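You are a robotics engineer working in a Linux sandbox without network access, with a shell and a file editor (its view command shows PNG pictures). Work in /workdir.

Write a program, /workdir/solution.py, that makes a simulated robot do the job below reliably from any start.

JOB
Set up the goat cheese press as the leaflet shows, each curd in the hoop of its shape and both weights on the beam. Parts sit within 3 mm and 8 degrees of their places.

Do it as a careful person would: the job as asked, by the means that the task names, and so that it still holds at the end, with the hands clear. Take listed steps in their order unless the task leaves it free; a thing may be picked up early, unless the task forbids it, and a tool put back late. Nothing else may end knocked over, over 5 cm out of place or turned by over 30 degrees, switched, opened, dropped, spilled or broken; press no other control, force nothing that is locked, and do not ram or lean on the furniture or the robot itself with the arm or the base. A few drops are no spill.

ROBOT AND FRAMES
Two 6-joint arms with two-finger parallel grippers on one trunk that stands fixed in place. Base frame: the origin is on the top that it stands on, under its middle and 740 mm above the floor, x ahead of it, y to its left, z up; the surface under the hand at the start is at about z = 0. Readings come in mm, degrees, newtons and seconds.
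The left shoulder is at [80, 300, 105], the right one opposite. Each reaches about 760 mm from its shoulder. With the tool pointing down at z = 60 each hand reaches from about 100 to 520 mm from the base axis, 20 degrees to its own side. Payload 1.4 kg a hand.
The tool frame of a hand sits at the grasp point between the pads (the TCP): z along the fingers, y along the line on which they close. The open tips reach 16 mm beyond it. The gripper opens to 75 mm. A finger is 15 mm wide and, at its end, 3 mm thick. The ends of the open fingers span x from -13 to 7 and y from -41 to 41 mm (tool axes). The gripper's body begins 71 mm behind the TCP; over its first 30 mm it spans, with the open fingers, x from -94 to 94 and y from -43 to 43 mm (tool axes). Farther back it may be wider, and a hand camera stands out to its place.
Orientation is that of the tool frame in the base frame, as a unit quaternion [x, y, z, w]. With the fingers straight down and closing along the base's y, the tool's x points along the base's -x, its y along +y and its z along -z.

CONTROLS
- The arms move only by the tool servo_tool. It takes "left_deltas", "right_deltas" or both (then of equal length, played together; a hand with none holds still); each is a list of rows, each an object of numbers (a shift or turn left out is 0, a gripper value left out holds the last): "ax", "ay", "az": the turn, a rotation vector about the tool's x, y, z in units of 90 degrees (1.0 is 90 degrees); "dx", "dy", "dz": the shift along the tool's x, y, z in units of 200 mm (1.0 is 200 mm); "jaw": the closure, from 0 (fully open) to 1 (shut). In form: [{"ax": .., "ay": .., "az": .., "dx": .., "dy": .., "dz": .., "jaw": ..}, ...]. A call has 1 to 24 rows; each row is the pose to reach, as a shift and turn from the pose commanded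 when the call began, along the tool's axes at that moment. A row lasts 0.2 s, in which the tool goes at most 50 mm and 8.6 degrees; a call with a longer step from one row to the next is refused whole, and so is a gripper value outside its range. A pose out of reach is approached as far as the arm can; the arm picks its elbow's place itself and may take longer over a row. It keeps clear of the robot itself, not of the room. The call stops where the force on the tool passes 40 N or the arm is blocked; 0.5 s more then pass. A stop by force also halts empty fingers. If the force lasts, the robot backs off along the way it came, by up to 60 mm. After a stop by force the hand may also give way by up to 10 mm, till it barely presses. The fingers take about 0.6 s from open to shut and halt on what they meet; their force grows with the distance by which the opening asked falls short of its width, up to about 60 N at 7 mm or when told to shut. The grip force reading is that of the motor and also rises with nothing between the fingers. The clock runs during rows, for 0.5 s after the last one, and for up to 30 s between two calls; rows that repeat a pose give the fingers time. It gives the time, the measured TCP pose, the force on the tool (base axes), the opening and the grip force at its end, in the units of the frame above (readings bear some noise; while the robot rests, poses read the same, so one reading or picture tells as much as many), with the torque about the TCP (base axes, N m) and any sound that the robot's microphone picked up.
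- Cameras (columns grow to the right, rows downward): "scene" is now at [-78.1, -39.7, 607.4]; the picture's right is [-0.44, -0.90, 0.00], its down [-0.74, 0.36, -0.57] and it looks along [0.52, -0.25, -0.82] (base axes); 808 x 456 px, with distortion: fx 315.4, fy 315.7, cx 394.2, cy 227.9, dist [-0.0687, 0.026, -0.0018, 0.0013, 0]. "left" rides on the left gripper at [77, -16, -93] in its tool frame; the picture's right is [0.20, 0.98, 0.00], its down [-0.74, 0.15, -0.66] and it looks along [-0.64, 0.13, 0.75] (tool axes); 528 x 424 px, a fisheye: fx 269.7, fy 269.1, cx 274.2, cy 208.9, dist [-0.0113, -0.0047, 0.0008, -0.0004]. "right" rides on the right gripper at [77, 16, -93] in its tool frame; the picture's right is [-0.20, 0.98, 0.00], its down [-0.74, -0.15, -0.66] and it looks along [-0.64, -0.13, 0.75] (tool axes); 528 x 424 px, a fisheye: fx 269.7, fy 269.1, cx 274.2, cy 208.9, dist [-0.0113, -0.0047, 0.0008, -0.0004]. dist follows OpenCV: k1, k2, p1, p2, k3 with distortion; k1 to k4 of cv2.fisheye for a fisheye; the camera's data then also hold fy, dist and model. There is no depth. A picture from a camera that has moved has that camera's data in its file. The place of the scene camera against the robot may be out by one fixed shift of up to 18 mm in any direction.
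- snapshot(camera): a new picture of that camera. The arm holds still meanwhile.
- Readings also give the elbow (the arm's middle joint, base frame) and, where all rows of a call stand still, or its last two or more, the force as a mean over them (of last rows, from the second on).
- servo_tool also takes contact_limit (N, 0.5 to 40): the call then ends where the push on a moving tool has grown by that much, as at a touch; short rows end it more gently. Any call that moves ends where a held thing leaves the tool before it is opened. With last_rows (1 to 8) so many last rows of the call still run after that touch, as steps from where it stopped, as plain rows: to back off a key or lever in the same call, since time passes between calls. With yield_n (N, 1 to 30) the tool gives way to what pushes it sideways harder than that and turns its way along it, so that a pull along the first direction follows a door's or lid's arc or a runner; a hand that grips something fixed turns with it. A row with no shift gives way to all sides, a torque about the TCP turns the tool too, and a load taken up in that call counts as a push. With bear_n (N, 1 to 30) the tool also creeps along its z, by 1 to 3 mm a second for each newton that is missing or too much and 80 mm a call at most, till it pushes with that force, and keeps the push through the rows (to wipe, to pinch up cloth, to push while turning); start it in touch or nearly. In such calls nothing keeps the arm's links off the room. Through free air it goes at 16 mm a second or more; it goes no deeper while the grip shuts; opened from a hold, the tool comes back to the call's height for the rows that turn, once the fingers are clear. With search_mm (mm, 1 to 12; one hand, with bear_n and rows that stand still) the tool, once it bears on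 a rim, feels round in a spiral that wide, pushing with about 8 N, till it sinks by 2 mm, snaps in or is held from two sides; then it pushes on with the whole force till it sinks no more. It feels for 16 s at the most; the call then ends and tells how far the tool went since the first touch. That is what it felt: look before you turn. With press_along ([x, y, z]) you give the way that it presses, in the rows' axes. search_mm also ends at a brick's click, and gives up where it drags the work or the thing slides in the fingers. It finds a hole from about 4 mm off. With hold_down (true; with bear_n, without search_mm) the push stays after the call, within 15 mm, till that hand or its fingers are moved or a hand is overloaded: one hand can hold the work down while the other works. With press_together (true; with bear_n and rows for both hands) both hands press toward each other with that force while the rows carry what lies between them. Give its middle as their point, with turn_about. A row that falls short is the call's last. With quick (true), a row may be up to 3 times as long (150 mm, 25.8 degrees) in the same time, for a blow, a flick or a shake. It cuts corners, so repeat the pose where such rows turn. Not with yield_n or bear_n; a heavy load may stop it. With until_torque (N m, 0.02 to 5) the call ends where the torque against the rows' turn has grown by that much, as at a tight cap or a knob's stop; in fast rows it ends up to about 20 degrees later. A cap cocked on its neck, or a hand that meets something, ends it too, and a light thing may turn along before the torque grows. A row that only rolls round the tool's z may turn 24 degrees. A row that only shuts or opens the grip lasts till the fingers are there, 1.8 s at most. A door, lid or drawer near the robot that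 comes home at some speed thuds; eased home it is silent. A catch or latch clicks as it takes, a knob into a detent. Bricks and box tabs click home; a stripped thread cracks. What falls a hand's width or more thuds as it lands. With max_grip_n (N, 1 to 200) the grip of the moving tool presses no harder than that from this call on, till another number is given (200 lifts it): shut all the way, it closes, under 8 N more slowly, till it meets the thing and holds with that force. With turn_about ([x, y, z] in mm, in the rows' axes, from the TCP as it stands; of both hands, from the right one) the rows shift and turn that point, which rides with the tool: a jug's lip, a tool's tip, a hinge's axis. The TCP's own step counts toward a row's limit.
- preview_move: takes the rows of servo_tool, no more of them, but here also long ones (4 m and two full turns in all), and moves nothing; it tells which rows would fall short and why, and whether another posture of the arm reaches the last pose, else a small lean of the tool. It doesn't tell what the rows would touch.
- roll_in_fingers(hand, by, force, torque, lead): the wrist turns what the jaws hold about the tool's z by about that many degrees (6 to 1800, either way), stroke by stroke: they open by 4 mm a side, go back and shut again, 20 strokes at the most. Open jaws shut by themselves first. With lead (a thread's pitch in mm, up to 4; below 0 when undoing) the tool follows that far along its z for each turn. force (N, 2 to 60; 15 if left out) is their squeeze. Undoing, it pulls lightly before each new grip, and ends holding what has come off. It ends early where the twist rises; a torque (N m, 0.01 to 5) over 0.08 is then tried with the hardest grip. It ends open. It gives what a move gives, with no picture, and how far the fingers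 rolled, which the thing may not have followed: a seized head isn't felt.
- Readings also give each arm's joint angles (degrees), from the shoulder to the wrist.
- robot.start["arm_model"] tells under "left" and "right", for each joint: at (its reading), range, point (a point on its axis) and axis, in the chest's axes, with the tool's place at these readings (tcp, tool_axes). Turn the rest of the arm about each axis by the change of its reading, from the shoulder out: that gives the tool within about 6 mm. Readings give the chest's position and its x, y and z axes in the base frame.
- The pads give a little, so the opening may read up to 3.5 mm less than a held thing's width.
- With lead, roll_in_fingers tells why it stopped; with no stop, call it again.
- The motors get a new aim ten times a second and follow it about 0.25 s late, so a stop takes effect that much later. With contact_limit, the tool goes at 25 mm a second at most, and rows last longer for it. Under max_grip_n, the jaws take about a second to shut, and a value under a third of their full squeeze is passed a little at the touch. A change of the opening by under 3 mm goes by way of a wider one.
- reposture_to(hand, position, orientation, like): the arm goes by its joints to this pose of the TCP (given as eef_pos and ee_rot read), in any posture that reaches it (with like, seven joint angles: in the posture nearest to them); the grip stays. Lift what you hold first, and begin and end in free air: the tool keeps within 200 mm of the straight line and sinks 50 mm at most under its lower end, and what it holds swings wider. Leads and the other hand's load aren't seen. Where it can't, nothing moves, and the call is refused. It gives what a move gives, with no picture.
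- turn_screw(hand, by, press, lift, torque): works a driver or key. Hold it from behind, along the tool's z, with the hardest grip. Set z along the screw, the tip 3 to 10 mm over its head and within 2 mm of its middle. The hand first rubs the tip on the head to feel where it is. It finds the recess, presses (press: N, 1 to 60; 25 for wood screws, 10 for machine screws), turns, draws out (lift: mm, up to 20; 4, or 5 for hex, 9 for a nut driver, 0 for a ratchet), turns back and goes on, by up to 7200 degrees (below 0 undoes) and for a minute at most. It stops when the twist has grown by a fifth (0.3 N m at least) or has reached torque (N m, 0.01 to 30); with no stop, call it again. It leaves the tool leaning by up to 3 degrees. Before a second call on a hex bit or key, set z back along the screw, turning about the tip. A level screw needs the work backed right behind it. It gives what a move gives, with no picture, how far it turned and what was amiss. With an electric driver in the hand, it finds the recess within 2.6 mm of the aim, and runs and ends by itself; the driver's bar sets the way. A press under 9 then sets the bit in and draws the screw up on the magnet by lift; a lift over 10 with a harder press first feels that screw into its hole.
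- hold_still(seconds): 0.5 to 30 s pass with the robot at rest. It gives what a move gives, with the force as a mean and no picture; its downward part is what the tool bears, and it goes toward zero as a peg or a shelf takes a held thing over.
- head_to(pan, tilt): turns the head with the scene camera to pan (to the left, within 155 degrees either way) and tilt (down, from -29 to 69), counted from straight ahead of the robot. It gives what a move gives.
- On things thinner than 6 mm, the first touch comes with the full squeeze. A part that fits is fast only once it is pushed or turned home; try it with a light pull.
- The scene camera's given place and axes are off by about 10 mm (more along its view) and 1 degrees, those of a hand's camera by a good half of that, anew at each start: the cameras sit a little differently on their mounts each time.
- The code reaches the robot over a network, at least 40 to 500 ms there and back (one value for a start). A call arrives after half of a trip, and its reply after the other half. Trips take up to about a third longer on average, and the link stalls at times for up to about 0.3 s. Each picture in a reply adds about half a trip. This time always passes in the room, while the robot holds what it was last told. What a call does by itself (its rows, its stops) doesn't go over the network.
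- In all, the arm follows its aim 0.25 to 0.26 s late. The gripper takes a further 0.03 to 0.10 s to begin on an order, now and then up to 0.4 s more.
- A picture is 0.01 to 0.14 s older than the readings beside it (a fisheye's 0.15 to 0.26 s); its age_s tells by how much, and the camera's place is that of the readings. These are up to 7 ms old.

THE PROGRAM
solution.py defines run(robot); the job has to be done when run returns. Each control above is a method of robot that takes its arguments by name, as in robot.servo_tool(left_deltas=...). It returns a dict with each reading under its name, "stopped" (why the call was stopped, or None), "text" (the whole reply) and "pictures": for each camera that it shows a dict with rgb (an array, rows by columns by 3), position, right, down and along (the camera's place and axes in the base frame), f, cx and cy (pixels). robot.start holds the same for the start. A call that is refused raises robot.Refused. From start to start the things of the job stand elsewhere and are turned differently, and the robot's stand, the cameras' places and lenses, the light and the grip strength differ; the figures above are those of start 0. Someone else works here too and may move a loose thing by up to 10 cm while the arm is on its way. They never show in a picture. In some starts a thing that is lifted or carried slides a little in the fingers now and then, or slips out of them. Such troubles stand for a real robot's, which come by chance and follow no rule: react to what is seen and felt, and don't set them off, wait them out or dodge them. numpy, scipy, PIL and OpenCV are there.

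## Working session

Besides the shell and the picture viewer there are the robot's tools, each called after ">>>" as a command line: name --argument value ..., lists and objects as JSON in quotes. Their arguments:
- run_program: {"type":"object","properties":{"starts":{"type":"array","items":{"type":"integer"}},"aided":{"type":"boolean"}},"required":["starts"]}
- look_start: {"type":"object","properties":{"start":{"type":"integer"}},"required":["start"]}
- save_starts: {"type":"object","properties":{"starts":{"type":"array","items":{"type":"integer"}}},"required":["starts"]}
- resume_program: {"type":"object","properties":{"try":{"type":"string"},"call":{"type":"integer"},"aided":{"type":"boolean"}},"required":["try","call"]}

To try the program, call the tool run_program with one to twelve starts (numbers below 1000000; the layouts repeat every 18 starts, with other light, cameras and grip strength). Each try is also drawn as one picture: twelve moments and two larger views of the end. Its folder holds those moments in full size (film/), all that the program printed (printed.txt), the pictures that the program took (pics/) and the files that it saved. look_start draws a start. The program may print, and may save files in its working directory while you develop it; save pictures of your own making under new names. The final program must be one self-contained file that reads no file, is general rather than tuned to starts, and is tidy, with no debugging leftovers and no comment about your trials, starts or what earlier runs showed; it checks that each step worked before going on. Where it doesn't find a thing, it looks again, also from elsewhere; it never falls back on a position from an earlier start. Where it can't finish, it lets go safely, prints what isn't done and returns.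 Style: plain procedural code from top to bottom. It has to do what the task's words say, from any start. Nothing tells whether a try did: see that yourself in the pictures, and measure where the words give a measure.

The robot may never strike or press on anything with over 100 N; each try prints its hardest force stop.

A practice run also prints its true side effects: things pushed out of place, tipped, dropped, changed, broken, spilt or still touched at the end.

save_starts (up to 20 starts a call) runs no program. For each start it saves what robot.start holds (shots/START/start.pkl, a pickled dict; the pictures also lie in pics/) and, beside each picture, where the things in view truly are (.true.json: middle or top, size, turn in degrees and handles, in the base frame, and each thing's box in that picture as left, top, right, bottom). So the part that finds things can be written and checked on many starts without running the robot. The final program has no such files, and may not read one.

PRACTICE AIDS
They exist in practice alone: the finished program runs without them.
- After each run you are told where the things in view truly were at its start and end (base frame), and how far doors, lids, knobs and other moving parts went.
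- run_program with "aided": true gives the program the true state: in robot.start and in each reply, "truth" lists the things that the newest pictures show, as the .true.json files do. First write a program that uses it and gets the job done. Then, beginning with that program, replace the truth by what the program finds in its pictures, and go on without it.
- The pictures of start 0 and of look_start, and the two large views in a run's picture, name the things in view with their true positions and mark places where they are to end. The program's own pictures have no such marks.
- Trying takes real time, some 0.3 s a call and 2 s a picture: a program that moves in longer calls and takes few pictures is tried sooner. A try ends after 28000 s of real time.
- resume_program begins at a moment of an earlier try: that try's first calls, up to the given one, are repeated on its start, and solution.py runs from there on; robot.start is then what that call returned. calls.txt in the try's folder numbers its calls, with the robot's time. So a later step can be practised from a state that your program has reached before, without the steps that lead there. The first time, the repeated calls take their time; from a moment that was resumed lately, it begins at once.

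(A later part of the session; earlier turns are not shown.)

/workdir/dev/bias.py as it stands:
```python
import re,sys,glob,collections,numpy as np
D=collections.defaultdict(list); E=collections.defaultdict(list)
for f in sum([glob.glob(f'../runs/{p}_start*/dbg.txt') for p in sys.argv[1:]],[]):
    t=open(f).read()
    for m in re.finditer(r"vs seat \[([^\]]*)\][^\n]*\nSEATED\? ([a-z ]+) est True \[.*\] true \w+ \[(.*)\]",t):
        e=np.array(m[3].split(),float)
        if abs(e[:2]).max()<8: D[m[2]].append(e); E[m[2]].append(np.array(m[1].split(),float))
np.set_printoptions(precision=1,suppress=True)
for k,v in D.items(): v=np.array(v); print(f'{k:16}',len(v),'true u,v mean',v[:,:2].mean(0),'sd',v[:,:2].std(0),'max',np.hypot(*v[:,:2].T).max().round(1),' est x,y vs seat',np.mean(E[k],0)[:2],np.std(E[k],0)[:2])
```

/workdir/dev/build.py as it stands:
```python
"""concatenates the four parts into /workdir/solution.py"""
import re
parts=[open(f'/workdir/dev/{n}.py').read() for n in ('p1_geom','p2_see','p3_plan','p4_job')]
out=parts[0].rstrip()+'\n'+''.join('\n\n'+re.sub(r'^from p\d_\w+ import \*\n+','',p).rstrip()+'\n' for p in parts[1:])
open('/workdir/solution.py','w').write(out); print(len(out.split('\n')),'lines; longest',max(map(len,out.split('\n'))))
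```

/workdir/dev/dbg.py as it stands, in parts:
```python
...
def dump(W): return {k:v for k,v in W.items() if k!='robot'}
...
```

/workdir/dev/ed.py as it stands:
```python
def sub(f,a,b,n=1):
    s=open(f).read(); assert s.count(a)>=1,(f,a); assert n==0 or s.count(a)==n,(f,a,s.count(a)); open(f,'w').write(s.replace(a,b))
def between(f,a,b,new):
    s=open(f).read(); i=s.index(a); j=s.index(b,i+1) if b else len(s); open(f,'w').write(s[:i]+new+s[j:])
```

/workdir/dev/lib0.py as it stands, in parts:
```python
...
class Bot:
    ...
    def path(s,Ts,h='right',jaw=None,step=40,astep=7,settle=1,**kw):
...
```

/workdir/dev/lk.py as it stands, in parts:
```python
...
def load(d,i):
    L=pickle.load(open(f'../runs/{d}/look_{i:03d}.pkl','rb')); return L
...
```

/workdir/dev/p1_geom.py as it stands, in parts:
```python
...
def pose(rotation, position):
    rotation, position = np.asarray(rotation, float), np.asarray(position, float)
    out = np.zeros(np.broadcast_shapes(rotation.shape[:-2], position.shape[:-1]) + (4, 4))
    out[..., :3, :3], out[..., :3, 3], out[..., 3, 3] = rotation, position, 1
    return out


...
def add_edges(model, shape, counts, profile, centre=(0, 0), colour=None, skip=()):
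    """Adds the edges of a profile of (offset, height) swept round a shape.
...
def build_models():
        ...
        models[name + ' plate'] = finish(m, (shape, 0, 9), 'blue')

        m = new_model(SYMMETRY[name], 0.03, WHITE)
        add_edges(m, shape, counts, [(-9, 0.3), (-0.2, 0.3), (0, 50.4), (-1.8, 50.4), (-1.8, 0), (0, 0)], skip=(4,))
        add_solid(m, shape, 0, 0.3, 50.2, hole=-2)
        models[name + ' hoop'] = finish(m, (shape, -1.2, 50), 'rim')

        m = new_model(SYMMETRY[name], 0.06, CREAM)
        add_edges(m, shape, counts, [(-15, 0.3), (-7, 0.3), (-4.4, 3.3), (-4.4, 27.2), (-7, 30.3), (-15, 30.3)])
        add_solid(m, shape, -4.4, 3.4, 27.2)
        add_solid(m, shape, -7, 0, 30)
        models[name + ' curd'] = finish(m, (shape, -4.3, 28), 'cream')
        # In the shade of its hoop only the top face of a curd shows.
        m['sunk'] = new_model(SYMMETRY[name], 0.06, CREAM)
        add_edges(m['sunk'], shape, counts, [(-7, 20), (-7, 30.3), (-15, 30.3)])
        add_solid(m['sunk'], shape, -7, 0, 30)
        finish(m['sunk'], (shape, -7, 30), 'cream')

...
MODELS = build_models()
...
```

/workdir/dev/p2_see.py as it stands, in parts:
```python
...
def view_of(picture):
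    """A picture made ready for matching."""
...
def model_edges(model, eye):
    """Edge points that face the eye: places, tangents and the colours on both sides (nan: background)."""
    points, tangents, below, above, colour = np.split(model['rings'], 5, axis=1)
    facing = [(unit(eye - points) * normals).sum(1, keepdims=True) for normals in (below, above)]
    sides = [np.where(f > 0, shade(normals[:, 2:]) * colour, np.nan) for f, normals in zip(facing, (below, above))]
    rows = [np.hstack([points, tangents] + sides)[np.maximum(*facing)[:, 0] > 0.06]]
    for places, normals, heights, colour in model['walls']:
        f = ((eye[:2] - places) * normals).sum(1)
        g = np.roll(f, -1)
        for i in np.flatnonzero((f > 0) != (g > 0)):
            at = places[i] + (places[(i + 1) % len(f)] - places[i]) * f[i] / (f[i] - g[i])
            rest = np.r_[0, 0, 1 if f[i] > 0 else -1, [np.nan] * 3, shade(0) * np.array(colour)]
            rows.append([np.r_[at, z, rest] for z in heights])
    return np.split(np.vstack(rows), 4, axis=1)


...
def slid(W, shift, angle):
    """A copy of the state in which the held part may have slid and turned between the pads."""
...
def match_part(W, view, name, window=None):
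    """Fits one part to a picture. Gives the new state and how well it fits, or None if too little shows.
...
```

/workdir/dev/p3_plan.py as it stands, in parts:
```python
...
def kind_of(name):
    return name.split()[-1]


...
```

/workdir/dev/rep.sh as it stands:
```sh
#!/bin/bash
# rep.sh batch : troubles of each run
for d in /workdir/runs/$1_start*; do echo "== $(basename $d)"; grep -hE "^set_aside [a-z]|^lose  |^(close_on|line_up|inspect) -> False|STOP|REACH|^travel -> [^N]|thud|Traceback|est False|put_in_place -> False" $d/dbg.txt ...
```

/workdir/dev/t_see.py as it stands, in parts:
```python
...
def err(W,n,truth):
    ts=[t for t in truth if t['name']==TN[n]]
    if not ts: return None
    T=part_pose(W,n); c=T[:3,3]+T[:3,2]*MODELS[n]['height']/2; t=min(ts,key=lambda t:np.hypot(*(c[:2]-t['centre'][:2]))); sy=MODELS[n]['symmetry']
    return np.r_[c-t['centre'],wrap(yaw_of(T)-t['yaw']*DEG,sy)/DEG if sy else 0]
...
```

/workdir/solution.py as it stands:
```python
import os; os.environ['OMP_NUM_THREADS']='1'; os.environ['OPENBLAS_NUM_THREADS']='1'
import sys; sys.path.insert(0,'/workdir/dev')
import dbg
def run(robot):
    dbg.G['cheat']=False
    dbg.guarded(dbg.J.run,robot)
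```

```bash
cd /workdir/dev; python3 build.py; ./rep.sh 017 22; OMP_NUM_THREADS=1 python3 bias.py 017
```

```text
1774 lines; longest 120
== 017_start32
  #414 t749 8r 51.0mm   -> [291.5 -290.8 173.4]  op 57.5 0.1  REACH: row 1 (row 1: joint 4 at its end (1 is at the shoulder); short by 6.0 mm and 0.0 
  #415 t750 8r 48.0mm   -> [291.9 -290.8 174.1]  op 57.5 0.0  REACH: row 1 (row 1: joint 4 at its end (1 is at the shoulder); short by 9.0 mm and 0.0 
travel -> fell short
  #445 t798 14r 55.5mm   -> [287.7 -246.0 195.8]  op 62.1 0.0  REACH: row 5 (row 5: joint 4 at its end (1 is at the shoulder); short by 9.0 mm and 7.0
  #446 t799 11r 42.3mm   -> [288.8 -245.5 194.5]  op 62.1 0.0  REACH: row 1 (row 1: joint 4 at its end (1 is at the shoulder); short by 3.0 mm and 2.0
travel -> fell short
  #471 t846 14r 67.8mm   -> [297.5 -346.6 199.6]  op 62.5 0.0  REACH: row 7 (row 7: joint 4 at its end (1 is at the shoulder); short by 5.0 mm and 3.0
  #472 t847 9r 31.8mm   -> [297.1 -346.5 198.7]  op 62.5 0.2  REACH: row 1 (row 1: joint 4 at its end (1 is at the shoulder); short by 3.0 mm and 2.0 
travel -> fell short
== 017_start41
  #82 t152 5r 43.5mm   -> [251.6 -351.1 58.9]  op 51.1 0.1 STOP stopped in row 3 : the held thing left the tool
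  #451 t753 8r 52.0mm   -> [234.4 -273.0 172.9]  op 57.7 0.1  REACH: row 1 (row 1: joint 4 at its end (1 is at the shoulder); short by 7.0 mm and 0.0 
  #452 t754 8r 50.4mm   -> [234.9 -273.6 173.5]  op 57.7 0.1  REACH: row 1 (row 1: joint 4 at its end (1 is at the shoulder); short by 10.0 mm and 0.0
travel -> fell short
  #478 t797 11r 55.6mm   -> [228.4 -236.0 194.0]  op 62.5 0.1  REACH: row 4 (row 4: joint 4 at its end (1 is at the shoulder); short by 10.0 mm and 7.
  #479 t798 9r 41.7mm   -> [229.5 -236.2 192.9]  op 62.5 0.0  REACH: row 1 (row 1: joint 4 at its end (1 is at the shoulder); short by 3.0 mm and 2.0 
travel -> fell short
  #514 t849 13r 61.3mm   -> [250.8 -324.4 197.9]  op 61.9 0.0  REACH: row 6 (row 6: joint 4 at its end (1 is at the shoulder); short by 9.0 mm and 6.0
  #515 t850 9r 36.1mm   -> [251.9 -324.6 197.0]  op 61.9 0.1  REACH: row 1 (row 1: joint 4 at its end (1 is at the shoulder); short by 4.0 mm and 2.0 
travel -> fell short
== 017_start42
line_up -> False
set_aside round curd (call 272, real 950s)
put_in_place -> False
line_up -> False
set_aside oval curd (call 327, real 1114s)
put_in_place -> False
== 017_start43
travel -> no free way
travel -> no free way
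travel -> no free way
  #500 t849 13r 60.2mm   -> [274.5 -342.0 199.2]  op 61.9 0.1  REACH: row 6 (row 6: joint 4 at its end (1 is at the shoulder); short by 5.0 mm and 4.0
  #501 t850 9r 31.2mm   -> [274.9 -341.8 198.1]  op 61.9 0.1  REACH: row 1 (row 1: joint 4 at its end (1 is at the shoulder); short by 3.0 mm and 2.0 
travel -> fell short
== 017_start44
  #29 t93 17r 123.7mm   -> [220.2 -284.8 90.0]  op 2.3 53.5 STOP stopped in row 17 : the force on the tool passed its limit at 55 N (the readings are 
travel -> stopped in row 17 : the force on the tool passed its limit at 55 N (the readings are from after the stop)
set_aside tray (call 29, real 222s)
put_in_place -> False
line_up -> False
set_aside tray (call 68, real 353s)
  #69 t172 20r 138.7mm   -> [313.0 -283.4 162.6]  op 2.3 53.1  REACH: row 8 (row 8: joint 4 at its end (1 is at the shoulder); short by 7.0 mm and 0.0
travel -> fell short
put_in_place -> False
line_up -> False
set_aside tray (call 94, real 525s)
put_in_place -> False
line_up -> False
set_aside square curd (call 319, real 1281s)
put_in_place -> False
  #551 t1120 21r 94.4mm   -> [507.1 54.5 115.1]  op 0.1 41.4 STOP stopped in row 13 : the held thing left the tool
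travel -> stopped in row 13 : the held thing left the tool
lose  (call 551, real 2053s)
put_in_place -> False
  #583 t1177 13r 61.9mm   -> [243.5 -333.4 199.3]  op 62.4 0.1  REACH: row 7 (row 7: joint 4 at its end (1 is at the shoulder); short by 9.0 mm and 7.
  #584 t1178 9r 29.8mm   -> [243.4 -333.5 199.3]  op 62.4 0.1  REACH: row 1 (row 1: joint 4 at its end (1 is at the shoulder); short by 3.0 mm and 2.0
travel -> fell short
== 017_start45
line_up -> False
set_aside oval curd (call 321, real 1116s)
put_in_place -> False
== 017_start46
  #469 t874 10r 41.6mm   -> [258.7 -318.5 197.6]  op 62.1 0.1  REACH: row 4 (row 4: joint 4 at its end (1 is at the shoulder); short by 8.0 mm and 6.0
  #470 t874 9r 28.2mm   -> [259.0 -318.2 196.4]  op 62.1 0.1  REACH: row 1 (row 1: joint 4 at its end (1 is at the shoulder); short by 3.0 mm and 2.0 
travel -> fell short
== 017_start47
== 017_start48
== 017_start49
line_up -> False
set_aside oval curd (call 292, real 1036s)
put_in_place -> False
  #368 t655 17r 182.6mm   -> [326.2 -122.1 90.3]  op 0.1 3.5 STOP stopped in row 17 : the held thing left the tool
travel -> stopped in row 17 : the held thing left the tool
lose  (call 368, real 1258s)
put_in_place -> False
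== 017_start50
line_up -> False
set_aside oval curd (call 317, real 1124s)
put_in_place -> False
travel -> no free way
travel -> no free way
== 017_start51
line_up -> False
set_aside oval curd (call 319, real 1173s)
put_in_place -> False
  #449 t874 8r 50.6mm   -> [210.4 -274.4 176.7]  op 57.5 0.1  REACH: row 1 (row 1: joint 4 at its end (1 is at the shoulder); short by 6.0 mm and 0.0 
  #450 t876 8r 47.1mm   -> [211.4 -274.6 177.5]  op 57.5 0.1  REACH: row 1 (row 1: joint 4 at its end (1 is at the shoulder); short by 9.0 mm and 0.0 
travel -> fell short
  #477 t922 11r 55.3mm   -> [207.2 -229.5 197.0]  op 62.9 0.0  REACH: row 4 (row 4: joint 4 at its end (1 is at the shoulder); short by 5.0 mm and 4.0
  #478 t923 9r 37.5mm   -> [208.4 -229.3 195.7]  op 62.9 0.0  REACH: row 1 (row 1: joint 4 at its end (1 is at the shoulder); short by 3.0 mm and 2.0 
travel -> fell short
  #505 t973 14r 67.2mm   -> [217.4 -320.1 198.8]  op 62.4 0.1  REACH: row 7 (row 7: joint 4 at its end (1 is at the shoulder); short by 5.0 mm and 4.0
  #506 t974 9r 34.5mm   -> [219.9 -321.4 197.2]  op 62.4 0.1  REACH: row 2 (row 2: joint 4 at its end (1 is at the shoulder); short by 6.0 mm and 5.0 
travel -> fell short
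tray             12 true u,v mean [ 0.3 -0.4] sd [0.8 0.5] max 1.4  est x,y vs seat [-0.4 -0.2] [0.4 0.4]
square plate     12 true u,v mean [ 0.1 -0.1] sd [0.6 0.9] max 1.5  est x,y vs seat [-0.3  0.1] [0.6 0.5]
round plate      12 true u,v mean [ 0.  -0.8] sd [0.6 0.4] max 1.8  est x,y vs seat [-0.4 -0.2] [0.3 0.6]
oval plate       12 true u,v mean [ 0.1 -0.4] sd [0.6 0.9] max 2.2  est x,y vs seat [-0.2 -0. ] [0.5 0.6]
square hoop      12 true u,v mean [ 0.  -0.4] sd [0.9 1. ] max 2.5  est x,y vs seat [-0.5  0.4] [0.4 0.4]
round hoop       12 true u,v mean [ 0.2 -0.8] sd [0.6 0.4] max 1.7  est x,y vs seat [-0.2 -0.4] [0.3 0.3]
oval hoop        12 true u,v mean [ 0.4 -0.5] sd [0.8 0.7] max 2.2  est x,y vs seat [-0.4 -0.1] [0.4 0.5]
square curd      12 true u,v mean [ 0.1 -0.6] sd [0.8 0.8] max 2.6  est x,y vs seat [-0.5  0.1] [0.6 0.6]
round curd       12 true u,v mean [-0.  -0.6] sd [0.8 0.8] max 1.9  est x,y vs seat [-0.2  0.1] [0.6 0.4]
oval curd        12 true u,v mean [ 0.5 -0.6] sd [0.5 0.7] max 1.9  est x,y vs seat [-0.2 -0.1] [0.6 0.5]
square follower  12 true u,v mean [ 0.3 -0.2] sd [0.6 1.1] max 2.7  est x,y vs seat [ 0.2 -0.1] [0.5 0.4]
round follower   12 true u,v mean [ 0.6 -0.7] sd [0.4 0.7] max 1.9  est x,y vs seat [-0.2 -0.3] [0.4 0.3]
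oval follower    12 true u,v mean [ 0.2 -0.8] sd [0.4 0.3] max 1.3  est x,y vs seat [-0.2  0.1] [0.3 0.4]
beam             12 true u,v mean [-0.1 -0.1] sd [0.8 0.5] max 1.4  est x,y vs seat [0.2 0.4] [0.6 0.6]
second weight    12 true u,v mean [0.1 0.8] sd [1. 1.] max 2.4  est x,y vs seat [ 0.6 -0.1] [0.6 0.5]
first weight     2 true u,v mean [-0.5  0.4] sd [0.6 0. ] max 1.1  est x,y vs seat [1.1 0.6] [0.1 0.1]
```

```bash
cd /workdir/dev; cat lg.sh; for s in 42 45 49 50 51; do echo "=== $s"; grep -B16 -m1 "line_up -> False" ../runs/017_start$s/dbg.txt | grep -v "^  #" | cut -c1-260; done
```

```text
#!/bin/bash
# lg.sh run 'from-pattern' nlines [all]
awk -v pat="$2" '$0~pat{p=1} p' /workdir/runs/$1/dbg.txt | if [ -n "$4" ]; then cat; else grep -vE "^travel  \(|^travel -> None|^  #[0-9]+ t[0-9]+ [0-9]+r [0-9.]+mm   ->.*[0-9] $"; fi | sed -e "s/{'max_grip_n': \([0-9]*\)}/g\1/; s/{'contact_limit': [0-9]*}/cl/; s/\(0\.[0-9][0-9][0-9]\)[0-9]*/\1/; s/stopped in row \([0-9]*\) (right hand): the force on the tool changed.*/touch r\1/; s/ play \[[^]]*\]//; s/(the readings are.*//" | cut -c1-175 | head -$3
=== 42
travel -> None
line_up round curd (call 261, real 929s)
 L70 oh95/2 rh78/1 rc!60/0 tra69/1 sw93/1 rf100/0 bea100/0 lea100/1 bas92/8   play [0.3 -0.9 -0.5] tool [255.1 -211.8 124.8]
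    rc vs seat [-0.9 -4.2 50.3] [0.6 0.0] inhand [9.2 0.1 32.2] [0.0 0.0 0.0] | truth z [91.0, 122.0] tilt 0 err [0.6 0.7 0.8 1.0]
 L71 oh91/0 rh85/0 rc!59/0 tra81/1 sw94/1 rf100/0 bea100/0 lea100/1 bas94/8   play [0.1 -0.9 -0.3] tool [255.2 -207.6 118.6]
    rc vs seat [-0.8 0.3 44.1] [0.3 0.0] inhand [9.2 0.1 32.2] [0.0 0.0 0.0] | truth z [85.0, 115.0] tilt 0 err [0.7 0.1 0.6 1.0]
 L72 oh92/1 rh78/0 rc!64/0 tra74/1 sw93/1 rf100/0 bea100/1 lea100/0 bas93/7   play [-0.3 -0.6 -0.3] tool [255.3 -207.8 118.5]
    rc vs seat [-0.6 0.1 44.0] [0.1 0.0] inhand [9.2 0.1 32.2] [0.0 0.0 0.0] | truth z [85.0, 115.0] tilt 0 err [0.8 0.8 0.5 1.0]
line_up -> False
=== 45
    oc vs seat [58.0 -447.7 -22.1] [0.6 -18.7] inhand [12.0 0.0 29.9]  | truth z [21.0, 51.0] tilt 0 err [-2.1 0.2 -1.6 -0.6]
pick_up -> True
set_in_seat oval curd (call 313, real 1079s)
travel  (call 313, real 1079s)
travel -> None
line_up oval curd (call 315, real 1102s)
 L83 bas93/3 tra78/1 sh88/1 rh92/1 of100/0 oc!61/2 oh!64/1 bea98/1 lea98/1 boa100/0 sw93/1 rc100/0   play [-0.8 -0.2 0.3] tool [298.9 -304.9 126.2]
    oc vs seat [-2.6 -0.2 53.3] [0.2 0.2] inhand [12.0 0.0 29.9] [0.0 0.0 0.0] | truth z [96.0, 127.0] tilt 0 err [-0.9 0.8 -1.2 -0.8]
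 L84 bas92/2 tra80/1 sh87/1 rh90/1 of100/1 oc!61/3 oh!67/1 bea97/1 lea97/1 boa100/0 fw!56/0 rc100/0 sw96/1   play [-0.8 -0.0 0.2] tool [301.8 -304.6 119.1]
    oc vs seat [0.2 0.1 46.2] [0.1 -0.1] inhand [12.0 0.0 29.9] [0.0 0.0 0.0] | truth z [89.0, 120.0] tilt 0 err [-0.0 1.1 -1.3 -1.1]
line_up -> False
=== 49
 L77 oc!54/1 boa98/1   play [-0.1 -0.5 -0.3] tool [432.8 -737.3 49.7]
    oc vs seat [168.0 -448.6 -22.9] [0.6 -26.5] inhand [14.2 0.0 28.8]  | truth z [18.0, 48.0] tilt 0 err [-4.4 -1.9 0.6 -0.7]
pick_up -> True
set_in_seat oval curd (call 285, real 1000s)
travel  (call 285, real 1000s)
travel -> None
line_up oval curd (call 288, real 1026s)
 L78 bas86/3 rh80/1 sh87/2 tra76/1 boa100/2 oc!51/0 of99/1 oh69/1 bea97/1 lea95/1 rc100/0   play [-1.1 -0.2 0.1] tool [262.6 -291.7 125.1]
    oc vs seat [-1.2 -1.3 52.4] [0.3 0.1] inhand [14.2 0.0 28.8] [0.0 0.0 0.0] | truth z [93.0, 124.0] tilt 0 err [0.4 -0.4 0.9 -1.2]
 L79 bas87/1 rh74/1 tra77/0 sh84/3 boa100/2 oc!60/3 of100/1 oh!63/2 bea94/1 lea95/0 rc100/0   play [-0.9 -0.1 0.2] tool [264.0 -290.5 118.2]
    oc vs seat [0.5 -0.1 45.6] [0.2 0.0] inhand [14.2 0.0 28.8] [0.0 0.0 0.0] | truth z [87.0, 117.0] tilt 0 err [-0.0 -1.2 0.1 -1.2]
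line_up -> False
=== 50
 L84 bas94/2 tra77/5 sh91/0 rh91/1 oc!62/0 of100/1 oh69/1 sf100/1 lea!93/35 bea99/1 sw93/1 boa100/0   play [-1.0 -0.1 -0.1] tool [297.5 -300.6 118.2]
    oc vs seat [1.0 -0.1 45.3] [0.2 -0.1] inhand [13.8 0.0 29.6] [0.0 0.0 0.0] | truth z [86.0, 116.0] tilt 0 err [0.3 0.8 0.8 -0.8]
 L85 bas96/3 tra80/4 sh90/1 rh92/0 oc!58/0 of100/1 oh73/1 sf100/1 lea!93/34 bea99/1 sw91/1 boa100/0 rc100/0   play [-1.0 0.3 -0.0] tool [297.0 -299.8 118.2]
    oc vs seat [0.4 0.9 45.3] [0.2 0.1] inhand [13.8 0.0 29.6] [0.0 0.0 0.0] | truth z [86.0, 116.0] tilt 0 err [0.7 0.7 0.8 -0.6]
 L86 bas96/2 tra80/4 sh87/1 rh92/1 oc!64/0 of100/0 oh77/1 sf100/1 bea98/1 lea!92/34 sw96/1 boa100/0 rc100/0   play [-1.0 -0.1 0.1] tool [297.9 -300.6 118.6]
    oc vs seat [1.2 -0.1 45.7] [0.1 0.2] inhand [13.8 0.0 29.6] [0.0 0.0 0.0] | truth z [86.0, 117.0] tilt 0 err [0.6 0.8 0.2 -0.6]
 L87 bas94/1 tra78/4 sh90/0 rh92/1 oc!56/0 of100/1 oh68/1 sf100/0 lea!92/33 bea97/0 sw91/1 boa100/0 rc100/0   play [-1.0 -0.3 0.1] tool [296.6 -300.3 118.3]
    oc vs seat [-0.2 0.3 45.4] [0.2 -0.1] inhand [13.8 0.0 29.6] [0.0 0.0 0.0] | truth z [86.0, 116.0] tilt 0 err [0.2 0.1 0.9 -0.9]
line_up -> False
=== 51
pick_up -> True
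set_in_seat oval curd (call 310, real 1131s)
travel  (call 310, real 1131s)
travel -> None
line_up oval curd (call 313, real 1158s)
 L87 bas90/3 rh73/0 sh90/2 boa100/3 tra!66/2 oc!59/0 bea96/1 oh!61/0 of98/1 fw74/1 sw98/2 lea100/1 rc100/0   play [-0.7 0.0 -0.1] tool [199.2 -273.6 124.6]
    oc vs seat [2.7 1.4 53.0] [0.3 -0.2] inhand [11.1 0.0 28.8] [0.0 0.0 0.0] | truth z [94.0, 124.0] tilt 0 err [0.6 0.3 0.5 -1.4]
 L88 bas82/3 rh77/0 boa93/2 tra69/1 sh94/2 oc!63/0 oh68/1 bea96/2 of99/2 fw70/2 sw94/1 lea100/1 rc100/0   play [-0.6 0.8 -0.3] tool [196.8 -274.8 119.5]
    oc vs seat [0.4 0.5 47.8] [0.2 0.2] inhand [11.1 0.0 28.8] [0.0 0.0 0.0] | truth z [89.0, 119.0] tilt 0 err [0.2 0.2 0.3 -1.0]
line_up -> False
```

```bash
cd /workdir/dev; awk '/put_in_place tray/{p=1} /put_in_place square plate/{p=0} p' ../runs/017_start44/dbg.txt | cut -c1-230 | sed -n 20,135p
```

```text
travel  (call 26, real 178s)
  #27 t85 17r 135.1mm   -> [374.7 -246.0 65.2] F [3.2 1.2 -0.2] op 2.4 53.0 
  #28 t89 17r 177.1mm   -> [246.2 -274.8 183.8] F [1.9 0.2 0.8] op 2.4 53.0 
  #29 t93 17r 123.7mm   -> [220.2 -284.8 90.0] F [-2.1 1.9 5.8] op 2.3 53.5 STOP stopped in row 17 (right hand): the force on the tool passed its limit at 55 N (the readings are from after the stop); the commanded pose is now the 
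travel -> stopped in row 17 (right hand): the force on the tool passed its limit at 55 N (the readings are from after the stop); the commanded pose is now the measured one
set_in_seat -> False
set_aside tray (call 29, real 222s)
travel  (call 29, real 222s)
  #30 t100 15r 144.0mm   -> [356.7 -273.5 65.3] F [-2.3 -0.5 -2.0] op 2.3 52.9 
  #31 t104 15r 164.3mm   -> [408.8 -119.1 35.4] F [0.9 0.4 1.1] op 2.3 53.2 
travel -> None
 L10 tra!58/12 oh88/2 rf100/1 sp100/1 bas92/1   play [0.5 -1.0 0.0] tool [407.1 -122.4 36.2]
    tra vs seat [188.0 155.0 -9.3] [1.0 0.1] inhand [0.5 -48.3 22.8] [0.0 0.0 0.0] | truth z [0.0, 38.0] tilt 5 err [4.1 30.9 1.7 -0.9]
  #33 t107 4r 14.6mm  {'contact_limit': 18} -> [410.3 -121.0 24.3] F [2.7 2.9 8.4] op 2.3 53.6 
  #34 t108 2r 0.0mm 0.7813333333333333 {'max_grip_n': 200} -> [410.0 -120.8 24.6] F [0.1 -0.3 0.4] op 16.4 0.1 
set_aside -> None
  #35 t110 5r 42.1mm   -> [411.9 -121.5 62.6] F [0.7 0.4 -0.4] op 16.4 0.1 
 L11 tra!53/5 oh83/2 rf100/1 bas83/1 sp100/1   play [0.2 0.0 0.1] tool [410.2 -124.0 63.9]
put_in_place -> False
put_in_place tray (call 36, real 254s)
pick_up tray (call 36, real 254s)
travel  (call 36, real 254s)
  #37 t114 12r 96.2mm   -> [504.6 -146.5 60.3] F [3.1 1.8 0.9] op 16.4 0.1 
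travel -> None
 L12 tra!57/5 rf100/1 oh83/3 sf100/1 sp100/2 bas100/6   play [-0.3 -0.5 0.1] tool [503.0 -148.4 60.7]
close_on tray (call 38, real 261s)
  #39 t118 5r 34.5mm  {'contact_limit': 18} -> [504.9 -140.0 27.1] F [4.6 1.8 0.2] op 16.4 0.0 
 L13 tra!59/0 rf100/2 sp100/2 oh87/2   play [0.2 -0.8 0.4] tool [503.4 -142.5 27.2]
  #41 t120 2r 3.7mm   -> [505.4 -138.2 24.2] F [-4.2 -1.8 -1.1] op 16.4 0.0 
  #42 t121 2r 0.9mm   -> [504.9 -138.4 22.8] F [-0.7 -0.5 -1.2] op 16.4 0.0 
  #43 t122 2r 1.1mm   -> [504.9 -138.6 23.6] F [-1.0 0.1 -0.7] op 16.4 0.0 
  #44 t123 2r 0.0mm 1.0 {'max_grip_n': 200} -> [505.3 -138.6 24.1] F [-0.8 -0.3 0.9] op 2.4 52.6 
close_on -> True
  #45 t125 3r 14.2mm   -> [504.7 -140.5 36.1] F [-2.1 0.5 -2.1] op 2.4 53.3 
 L14 tra!54/1 rf100/1 sp100/2 oh91/2 sf100/1   play [-0.4 -0.9 -0.0] tool [503.1 -142.9 36.1]
    tra vs seat [188.8 151.8 -9.6] [0.1 -0.1] inhand [3.0 48.3 23.6]  | truth z [12.0, 27.0] tilt 0 err [5.8 28.8 1.4 -1.1]
pick_up -> True
set_in_seat tray (call 46, real 276s)
travel  (call 46, real 276s)
  #47 t138 23r 243.7mm   -> [348.5 -290.5 69.1] F [4.5 0.6 -0.3] op 2.7 52.7 
  #48 t139 5r 32.8mm   -> [333.4 -284.4 64.4] F [6.9 1.6 -0.2] op 4.5 52.8 
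travel -> None
line_up tray (call 48, real 303s)
 L15 tra!19/4 bea100/2 rp100/3 fw96/21 lea100/0 oh69/2   play [-2.5 -1.8 -0.5] tool [334.4 -284.6 66.7]
    tra vs seat [21.2 7.7 17.4] [5.2 3.6] inhand [3.0 48.3 23.6] [0.0 0.0 0.0] | truth z [33.0, 59.0] tilt 4 err [-3.4 37.5 1.3 -10.4]
  #50 t142 5r 22.6mm   -> [313.2 -290.7 60.6] F [8.7 1.8 -1.8] op 5.1 53.1 
  #51 t143 2r 3.2mm   -> [308.4 -294.2 60.8] F [6.8 1.5 -2.8] op 4.6 53.1 
  #52 t145 3r 6.2mm   -> [308.9 -295.6 61.4] F [7.1 0.5 -3.0] op 3.9 52.9 
  #53 t146 3r 6.1mm   -> [310.3 -296.2 62.3] F [6.3 -1.4 -2.1] op 3.8 52.7 
  #54 t147 3r 9.1mm   -> [312.4 -297.3 55.9] F [7.0 0.3 0.6] op 3.8 53.7 
  #55 t149 2r 4.9mm   -> [312.8 -296.8 55.2] F [4.4 0.2 0.6] op 3.8 53.6 
  #56 t150 2r 4.2mm   -> [313.5 -295.5 54.5] F [5.8 -1.3 0.1] op 3.3 52.8 
  #57 t151 2r 2.8mm   -> [313.9 -293.7 55.1] F [6.4 -1.1 0.3] op 3.4 52.3 
 L16 tra!48/9 bea100/3 rp100/3 fw93/1 bas+33/0 lea100/0 oh80/1   play [-0.2 -1.0 -0.2] tool [315.3 -296.1 56.7]
    tra vs seat [0.6 -1.3 10.8] [0.4 -5.3] inhand [3.0 48.3 23.6] [0.0 0.0 0.0] | truth z [32.0, 48.0] tilt 0 err [-18.4 31.8 0.8 -19.3]
  #59 t153 4r 5.5mm   -> [310.8 -286.6 55.1] F [2.6 -2.3 -1.2] op 2.6 52.8 
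  #60 t154 2r 2.4mm   -> [311.3 -286.7 54.5] F [5.5 -2.3 -0.1] op 2.6 52.9 
  #61 t156 2r 2.1mm   -> [311.6 -286.9 54.7] F [3.4 -2.2 -1.3] op 2.4 53.3 
  #62 t157 2r 1.9mm   -> [311.2 -287.0 54.7] F [5.7 -1.1 -0.9] op 2.4 52.7 
 L17 tra!49/2 bea100/0 rp100/1 bas+0/1 fw93/0 lea100/0   play [0.3 -0.7 -0.3] tool [312.6 -290.2 56.7]
    tra vs seat [2.2 0.4 11.3] [0.4 -1.6] inhand [3.0 48.3 23.6] [0.0 0.0 0.0] | truth z [30.0, 49.0] tilt 1 err [-13.7 28.4 1.3 -17.6]
  #64 t159 2r 2.5mm   -> [309.4 -285.5 54.5] F [5.6 -0.8 -0.8] op 2.4 53.1 
  #65 t160 2r 1.0mm   -> [308.9 -285.0 55.3] F [5.2 -0.1 0.2] op 2.4 53.2 
  #66 t161 2r 1.5mm   -> [308.9 -285.9 55.2] F [2.0 0.6 -1.2] op 2.4 52.9 
  #67 t162 2r 0.7mm   -> [309.2 -286.2 54.9] F [0.5 -0.4 -2.3] op 2.4 52.5 
 L18 tra!53/2 bea100/1 rp100/1 lea100/0 fw96/0   play [-0.2 -0.5 -0.4] tool [310.3 -289.0 56.9]
    tra vs seat [-0.2 0.4 11.2] [0.4 -0.1] inhand [3.0 48.3 23.6] [0.0 0.0 0.0] | truth z [30.0, 49.0] tilt 1 err [-14.2 28.4 1.2 -17.1]
line_up -> False
set_in_seat -> False
set_aside tray (call 68, real 353s)
travel  (call 68, real 353s)
  #69 t172 20r 138.7mm   -> [313.0 -283.4 162.6] F [0.4 0.9 -3.6] op 2.3 53.1  REACH: row 8 (row 8: joint 4 at its end (1 is at the shoulder); short by 7.0 mm and 0.0 degrees)
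  #70 t184 16r 141.6mm   -> [405.2 -224.8 97.9] F [0.7 1.0 3.8] op 2.4 52.8 
  #71 t188 16r 129.3mm   -> [487.7 -151.2 28.4] F [3.8 2.0 0.0] op 2.3 52.6 
travel -> fell short
 L19 tra!56/5 rf100/1 oh86/2 sp98/2   play [0.5 -0.6 -0.2] tool [488.8 -154.3 28.8]
    tra vs seat [177.9 141.1 -14.6] [3.5 -8.3] inhand [3.0 48.3 23.6] [0.0 0.0 0.0] | truth z [0.0, 27.0] tilt 3 err [-8.7 27.3 2.4 -15.3]
  #73 t190 5r 5.9mm  {'contact_limit': 18} -> [486.0 -150.9 22.8] F [-1.7 -1.1 -0.3] op 2.3 52.9 
  #74 t192 2r 0.0mm 0.7813333333333333 {'max_grip_n': 200} -> [485.5 -150.7 22.5] F [-2.5 -0.4 0.0] op 16.4 0.1 
set_aside -> None
  #75 t193 5r 42.0mm   -> [486.6 -150.9 64.8] F [-1.2 -0.6 -0.3] op 16.4 0.1 
 L20 tra+50/8 rf99/1 oh88/2 sf100/1 sp100/1 bas+21/7   play [0.0 -0.0 0.3] tool [486.4 -154.1 65.0]
put_in_place -> False
put_in_place tray (call 76, real 432s)
pick_up tray (call 76, real 432s)
travel  (call 76, real 432s)
  #77 t197 4r 38.1mm   -> [477.5 -186.7 58.0] F [3.6 1.0 0.8] op 16.4 0.0 
travel -> None
 L21 tra90/0 oh91/2 rf100/0 sp100/0 bas86/8 sf100/1 lea100/5   play [0.7 0.2 0.0] tool [477.1 -190.1 58.4]
close_on tray (call 78, real 441s)
  #79 t199 2r 2.7mm   -> [480.5 -186.9 60.5] F [1.4 -0.4 1.2] op 16.4 0.0 
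  #80 t202 5r 34.5mm  {'contact_limit': 18} -> [479.8 -182.6 26.7] F [0.1 -0.2 0.4] op 16.4 0.0 
 L22 tra92/4 oh88/3 rf100/1 sp100/2 bas76/9   play [1.0 -0.3 -0.4] tool [480.1 -187.3 27.8]
  #82 t203 2r 4.4mm   -> [479.5 -181.0 22.6] F [-0.8 -0.1 -0.3] op 16.4 0.1 
  #83 t205 2r 0.0mm 1.0 {'max_grip_n': 200} -> [479.5 -181.2 22.8] F [0.0 -1.0 0.9] op 2.3 52.7 
close_on -> True
  #84 t206 3r 14.2mm   -> [479.7 -183.0 34.3] F [-0.1 -0.4 -1.8] op 2.3 53.1 
 L23 tra92/1 oh93/2 rf98/1 sp100/1 bas94/6   play [0.2 -0.1 -0.6] tool [480.3 -187.4 35.4]
    tra vs seat [184.9 113.8 -10.0] [0.2 5.9] inhand [1.9 48.4 23.8]  | truth z [11.0, 26.0] tilt 0 err [0.8 -0.2 2.0 -1.1]
pick_up -> True
set_in_seat tray (call 85, real 465s)
travel  (call 85, real 465s)
  #86 t221 23r 222.7mm   -> [293.9 -300.2 63.2] F [1.9 -0.5 -1.0] op 2.3 53.2 
travel -> None
line_up tray (call 86, real 499s)
 L24 tra90/0 bea+19/1 fw75/5 rp100/1 lea100/0 oh72/1   play [1.2 0.4 0.2] tool [293.8 -305.6 64.5]
    tra vs seat [0.2 0.7 18.5] [0.4 -0.1] inhand [1.7 48.4 24.1] [0.2 -0.0 0.1] | truth z [39.0, 56.0] tilt 1 err [0.0 0.7 0.5 -1.1]
  #88 t223 2r 7.9mm   -> [291.8 -301.6 56.3] F [0.0 0.3 -0.4] op 2.3 52.7 
  #89 t224 2r 2.0mm   -> [293.8 -301.6 54.3] F [-1.5 0.8 -1.4] op 2.3 52.7 
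  #90 t225 2r 0.6mm   -> [294.4 -301.5 54.7] F [2.7 0.3 0.1] op 2.3 52.8 
  #91 t227 2r 0.7mm   -> [294.3 -301.8 55.3] F [1.5 1.1 -1.5] op 2.3 53.2 
 L25 tra91/0 bea99/1 fw94/1 rp100/1 lea100/0 oh73/2   play [0.5 0.5 0.2] tool [294.7 -306.5 56.7]
    tra vs seat [0.8 -0.5 10.9] [0.1 0.3] inhand [1.7 48.4 24.1] [0.2 -0.0 0.1] | truth z [32.0, 48.0] tilt 1 err [-0.3 0.5 0.9 -0.7]
  #93 t228 2r 0.9mm   -> [293.9 -302.0 55.2] F [2.4 0.2 -1.4] op 2.3 53.0 
 L26 tra90/0 bea99/0 fw94/1 rp100/1 lea100/0 oh+64/1   play [0.5 0.6 0.2] tool [294.1 -306.5 56.6]
    tra vs seat [0.1 -0.4 10.9] [0.1 0.1] inhand [1.7 48.4 24.1] [0.2 -0.0 0.1] | truth z [32.0, 48.0] tilt 0 err [-0.0 0.6 0.9 -0.9]
```

```bash
cd /workdir/dev; head -42 ../runs/017_start44/dbg.txt | grep -v "^  #\|^travel" | cut -c1-230; cat z2.py; OMP_NUM_THREADS=1 python3 z2.py 017_start42:71:'round curd' 017_start45:84:'oval curd' 017_start49:79:'oval curd' 017_start50:86:'oval curd' 017_start51:88:'oval curd' 017_start49:77:'oval curd'
```

```text
 L1  new sh,bea,sw,fw,tra,of,lea  play [-0.0 0.0 -0.0] tool [360.9 -300.3 216.4]
 L2 tra89/1 fw89/1 sw98/2 bea100/0 lea100/1 new rp,sf,oh,sp  play [-0.0 -0.0 -0.1] tool [275.4 -106.9 206.2]
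 L3 tra92/1 bea99/0 oh88/2 sw98/1 fw98/0 sp100/0 rp100/1 lea100/1 new bas,rf  play [-0.0 0.1 -0.3] tool [159.1 -115.5 197.8]
 L4 tra95/2 bas96/3 oh90/2 sf100/1 rf99/1 lea99/2 sp98/0 bea100/0 fw100/1   play [-0.4 0.3 -0.0] tool [245.7 -230.5 193.3]
 L5 bea99/0 bas95/2 of100/0 sh82/2 fw96/1 new rh,rc,boa,op,sc  play [-0.0 -0.0 0.1] tool [248.3 -365.6 194.6]
 L6 bea97/0 bas93/1 rh86/2 rc92/0 of98/0 sh86/4 boa96/0 sc89/1 fw96/0 op100/0 new oc  play [-0.1 -0.3 0.2] tool [160.5 -489.8 194.5]
put_in_place tray (call 16, real 148s)
pick_up tray (call 16, real 148s)
 L7 tra!53/1 oh87/4 bas80/2 sp100/0 rf100/1   play [0.0 -0.2 0.0] tool [410.0 -122.4 60.1]
close_on tray (call 20, real 161s)
 L8 tra!64/1 oh90/2 sp100/0 bas93/1   play [-0.1 -0.1 0.2] tool [410.0 -125.0 26.2]
close_on -> True
 L9 tra!59/1 oh86/3 sp100/1 bas94/1 rf100/1   play [-0.3 -0.6 0.3] tool [409.9 -124.5 31.9]
"""python3 z2.py run:look:part[:pre][:nofit] ..."""
from zoom import *
FULL={short(n):n for n in NAMES}; ims=[]
for a in sys.argv[1:]:
    d,i,n,*o=a.split(':'); ims+=zoom(d,int(i),FULL[n],'pre' if 'pre' in o else 'post',330,'nofit' not in o)
sheet(ims,4,'a')Traceback (most recent call last):
  File "/workdir/dev/z2.py", line 5, in <module>
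    d,i,n,*o=a.split(':'); ims+=zoom(d,int(i),FULL[n],'pre' if 'pre' in o else 'post',330,'nofit' not in o)
                                              ~~~~^^^
KeyError: 'round curd'
```

View /workdir/v/a.png

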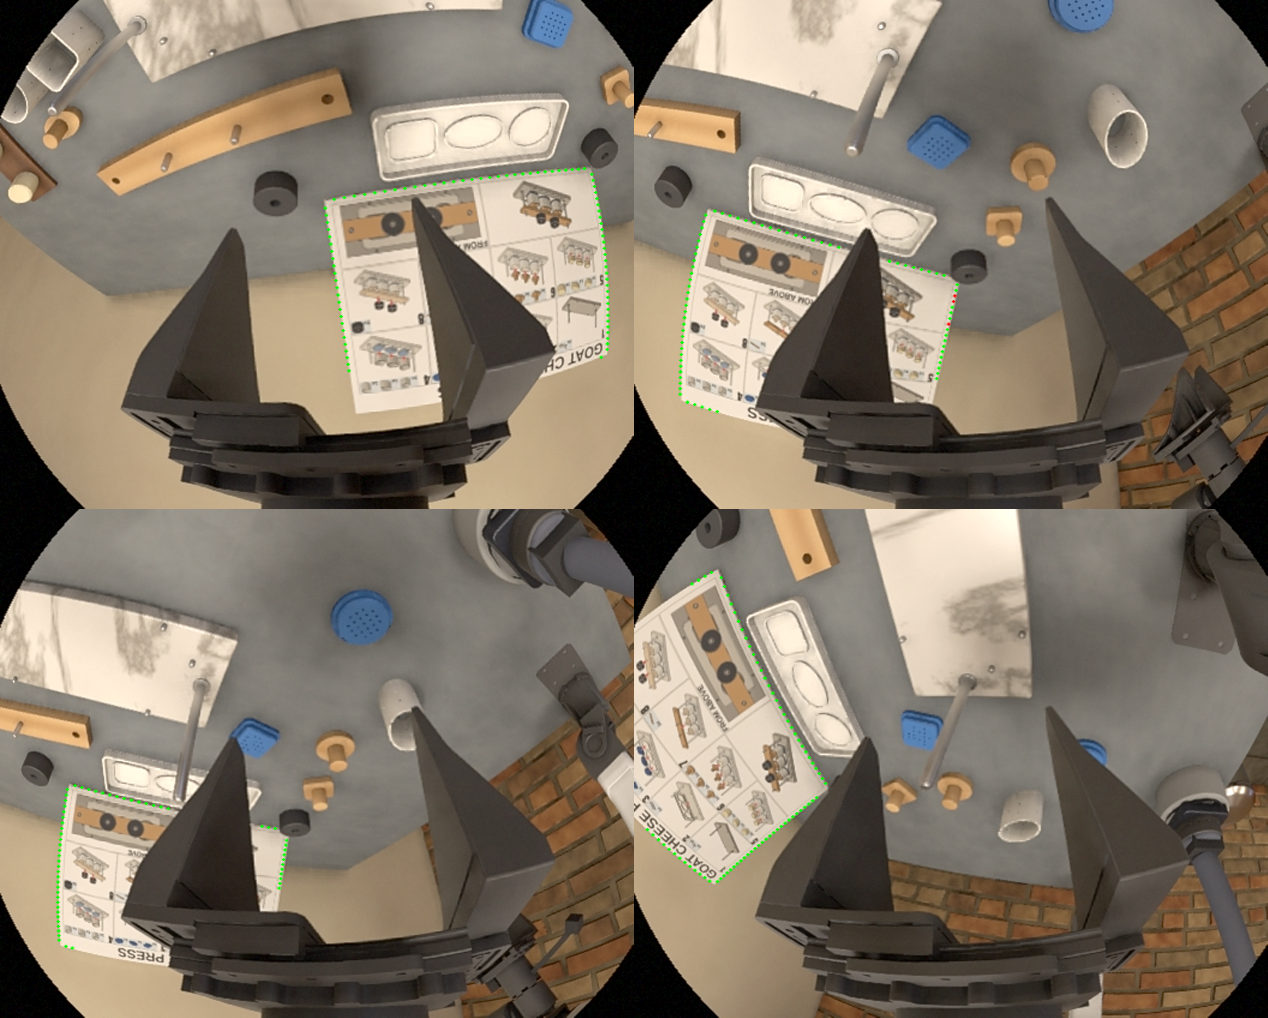

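```bash
cd /workdir/dev; OMP_NUM_THREADS=1 python3 z2.py 017_start42:71:rc 017_start45:84:oc 017_start49:79:oc 017_start50:86:oc 017_start51:88:oc 017_start49:77:oc
```

```text
(no output)
```

View /workdir/v/a.png

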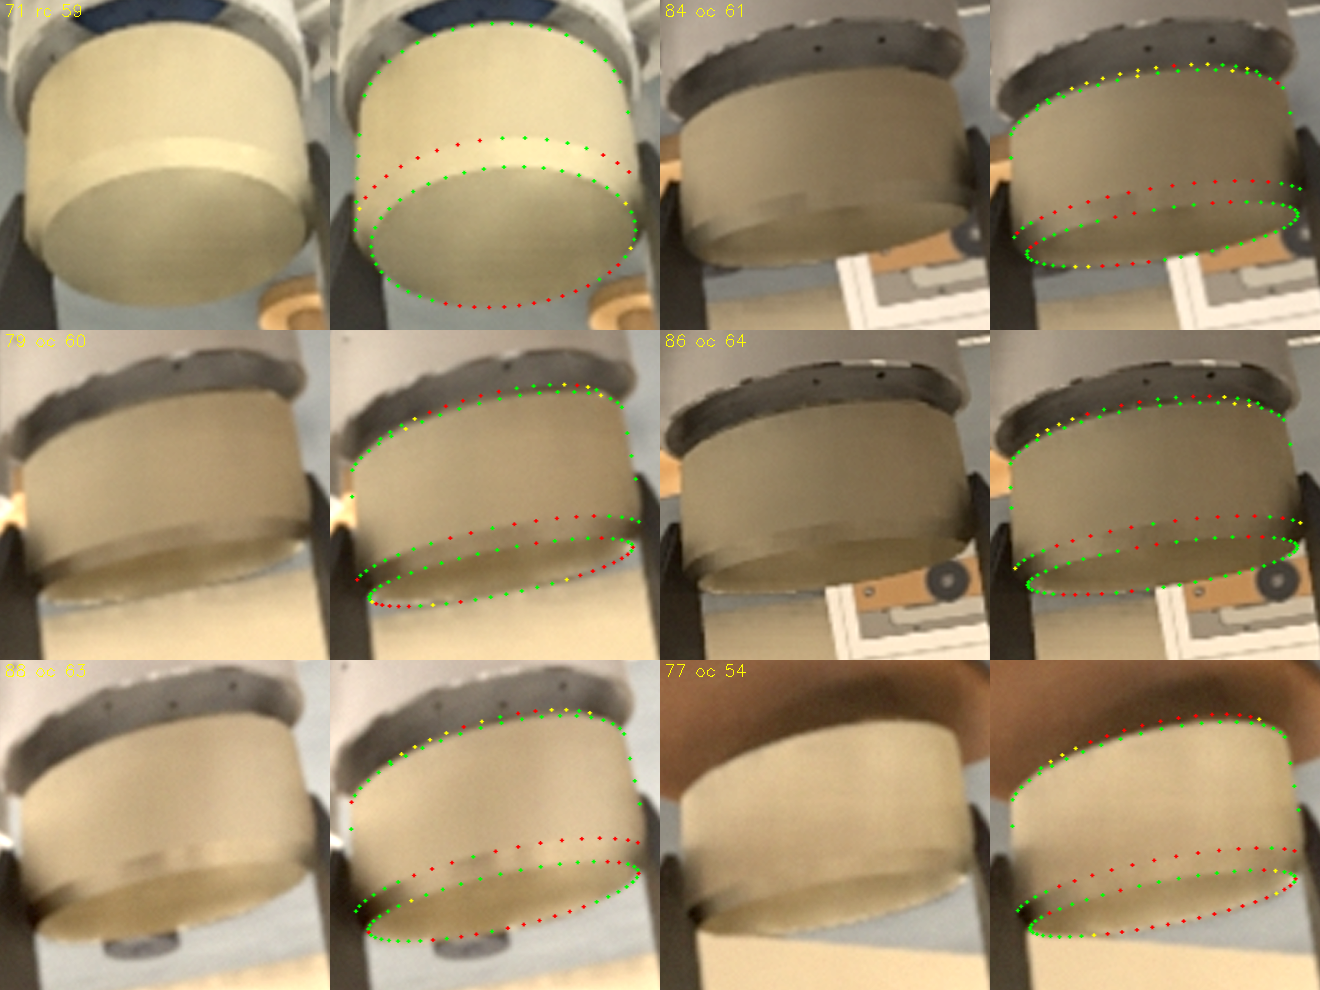

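```bash
cd /workdir/dev; cat > t_curd.py <<'E'
from t_plan import *
import p4_job as J, p2_see as S, p1_geom as G1
cases=[]
if not os.path.exists('curdcases.pkl'):
    for f in sorted(glob.glob('../runs/01[237]_start*/look_*.pkl')):
        L=pickle.load(open(f,'rb')); h=L['post']['held']
        if h: cases.append((f,h))
    pickle.dump(cases,open('curdcases.pkl','wb'))
cases=pickle.load(open('curdcases.pkl','rb')); res={}
for f,h in cases[::int(sys.argv[2])]:
    if sys.argv[1] not in h: continue
    L=pickle.load(open(f,'rb')); W=slid(L['post'],1,2); v=view_of(L['pic']); m=match_part(W,v,h)
    if m is None: continue
    V={**W,'poses':{**W['poses'],h:pose(np.eye(3),[3,0,5])@W['poses'][h]}}; w=match_part(V,v,h)
    e=err(m['state'],h,L['truth']); b=err(W,'base',L['truth'])
    res.setdefault(h if 'curd' in h else kind_of(h),[]).append((m['support'],w['support'] if w and w['surprise']<22 and np.linalg.norm((w['seen_as']-m['seen_as'])[:3,3])>2.5 else 0,*(m['state']['poses'][h]-W['poses'][h])[:3,3]))
for k,r in res.items():
    r=np.array(r); print(f'{k:12}',len(r),'support pct 0,2,10,50',np.percentile(r[:,0],[0,2,10,50]).round(2),'<.68:',(r[:,0]<.68).sum(),'wrong 90,98,100',np.percentile(r[:,1],[90,98,100]).round(2),'shift',r[:,2:].mean(0).round(2),r[:,2:].std(0).round(2))
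E
OMP_NUM_THREADS=1 python3 t_curd.py curd 1; python3 - <<'E'
from ed import *
sub('p1_geom.py',"""        add_edges(m, shape, counts, [(-15, 0.3), (-7, 0.3), (-4.4, 3.3), (-4.4, 27.2), (-7, 30.3), (-15, 30.3)])
""","""        add_edges(m, shape, counts, [(-7, 0.3), (-4.4, 3.3), (-4.4, 27.2), (-7, 30.3), (-15, 30.3)])
""")
sub('p2_see.py',"""    rows = [np.hstack([points, tangents] + sides)[np.maximum(*facing)[:, 0] > 0.06]]
""","""    blunt = (np.minimum(*facing)[:, 0] > 0) & ((below * above).sum(1) > 0.72)
    rows = [np.hstack([points, tangents] + sides)[(np.maximum(*facing)[:, 0] > 0.06) & ~blunt]]
""")
E
OMP_NUM_THREADS=1 python3 - <<'E'
from p1_geom import *
for n,m in MODELS.items():
    r=m['rings']; d=(r[:,6:9]*r[:,9:12]).sum(1); print(n,sorted(set(d.round(2)))) if d.max()>.3 and 'oval' not in n and 'square' not in n else 0
E
OMP_NUM_THREADS=1 python3 t_curd.py curd 1
```

```text
square curd  116 support pct 0,2,10,50 [0.5  0.55 0.7  0.84] <.68: 11 wrong 90,98,100 [0.48 0.62 0.76] shift [ 0.04 -0.01 -0.12] [0.24 0.08 0.3 ]
round curd   125 support pct 0,2,10,50 [0.54 0.59 0.7  0.82] <.68: 10 wrong 90,98,100 [0.35 0.44 0.48] shift [ 0.03  0.   -0.04] [0.12 0.02 0.14]
oval curd    137 support pct 0,2,10,50 [0.45 0.51 0.59 0.75] <.68: 40 wrong 90,98,100 [0.46 0.52 0.59] shift [-0.05  0.01 -0.12] [0.52 0.06 0.6 ]
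base [np.float64(-0.05), np.float64(0.0), np.float64(0.05), np.float64(0.52)]
tray [np.float64(-0.01), np.float64(0.0), np.float64(0.01), np.float64(0.25), np.float64(0.92)]
round plate [np.float64(-0.06), np.float64(0.0), np.float64(0.06), np.float64(0.57), np.float64(0.82)]
round curd [np.float64(0.64), np.float64(0.76), np.float64(0.77)]
square curd  116 support pct 0,2,10,50 [0.45 0.58 0.65 0.83] <.68: 16 wrong 90,98,100 [0.53 0.71 0.81] shift [-0.43  0.04  0.08] [0.98 0.1  0.59]
round curd   125 support pct 0,2,10,50 [0.5  0.59 0.68 0.89] <.68: 13 wrong 90,98,100 [0.41 0.5  0.53] shift [-0.01  0.   -0.02] [0.35 0.05 0.25]
oval curd    137 support pct 0,2,10,50 [0.25 0.49 0.58 0.8 ] <.68: 38 wrong 90,98,100 [0.53 0.68 0.92] shift [-0.06  0.01 -0.09] [0.65 0.08 0.89]
```

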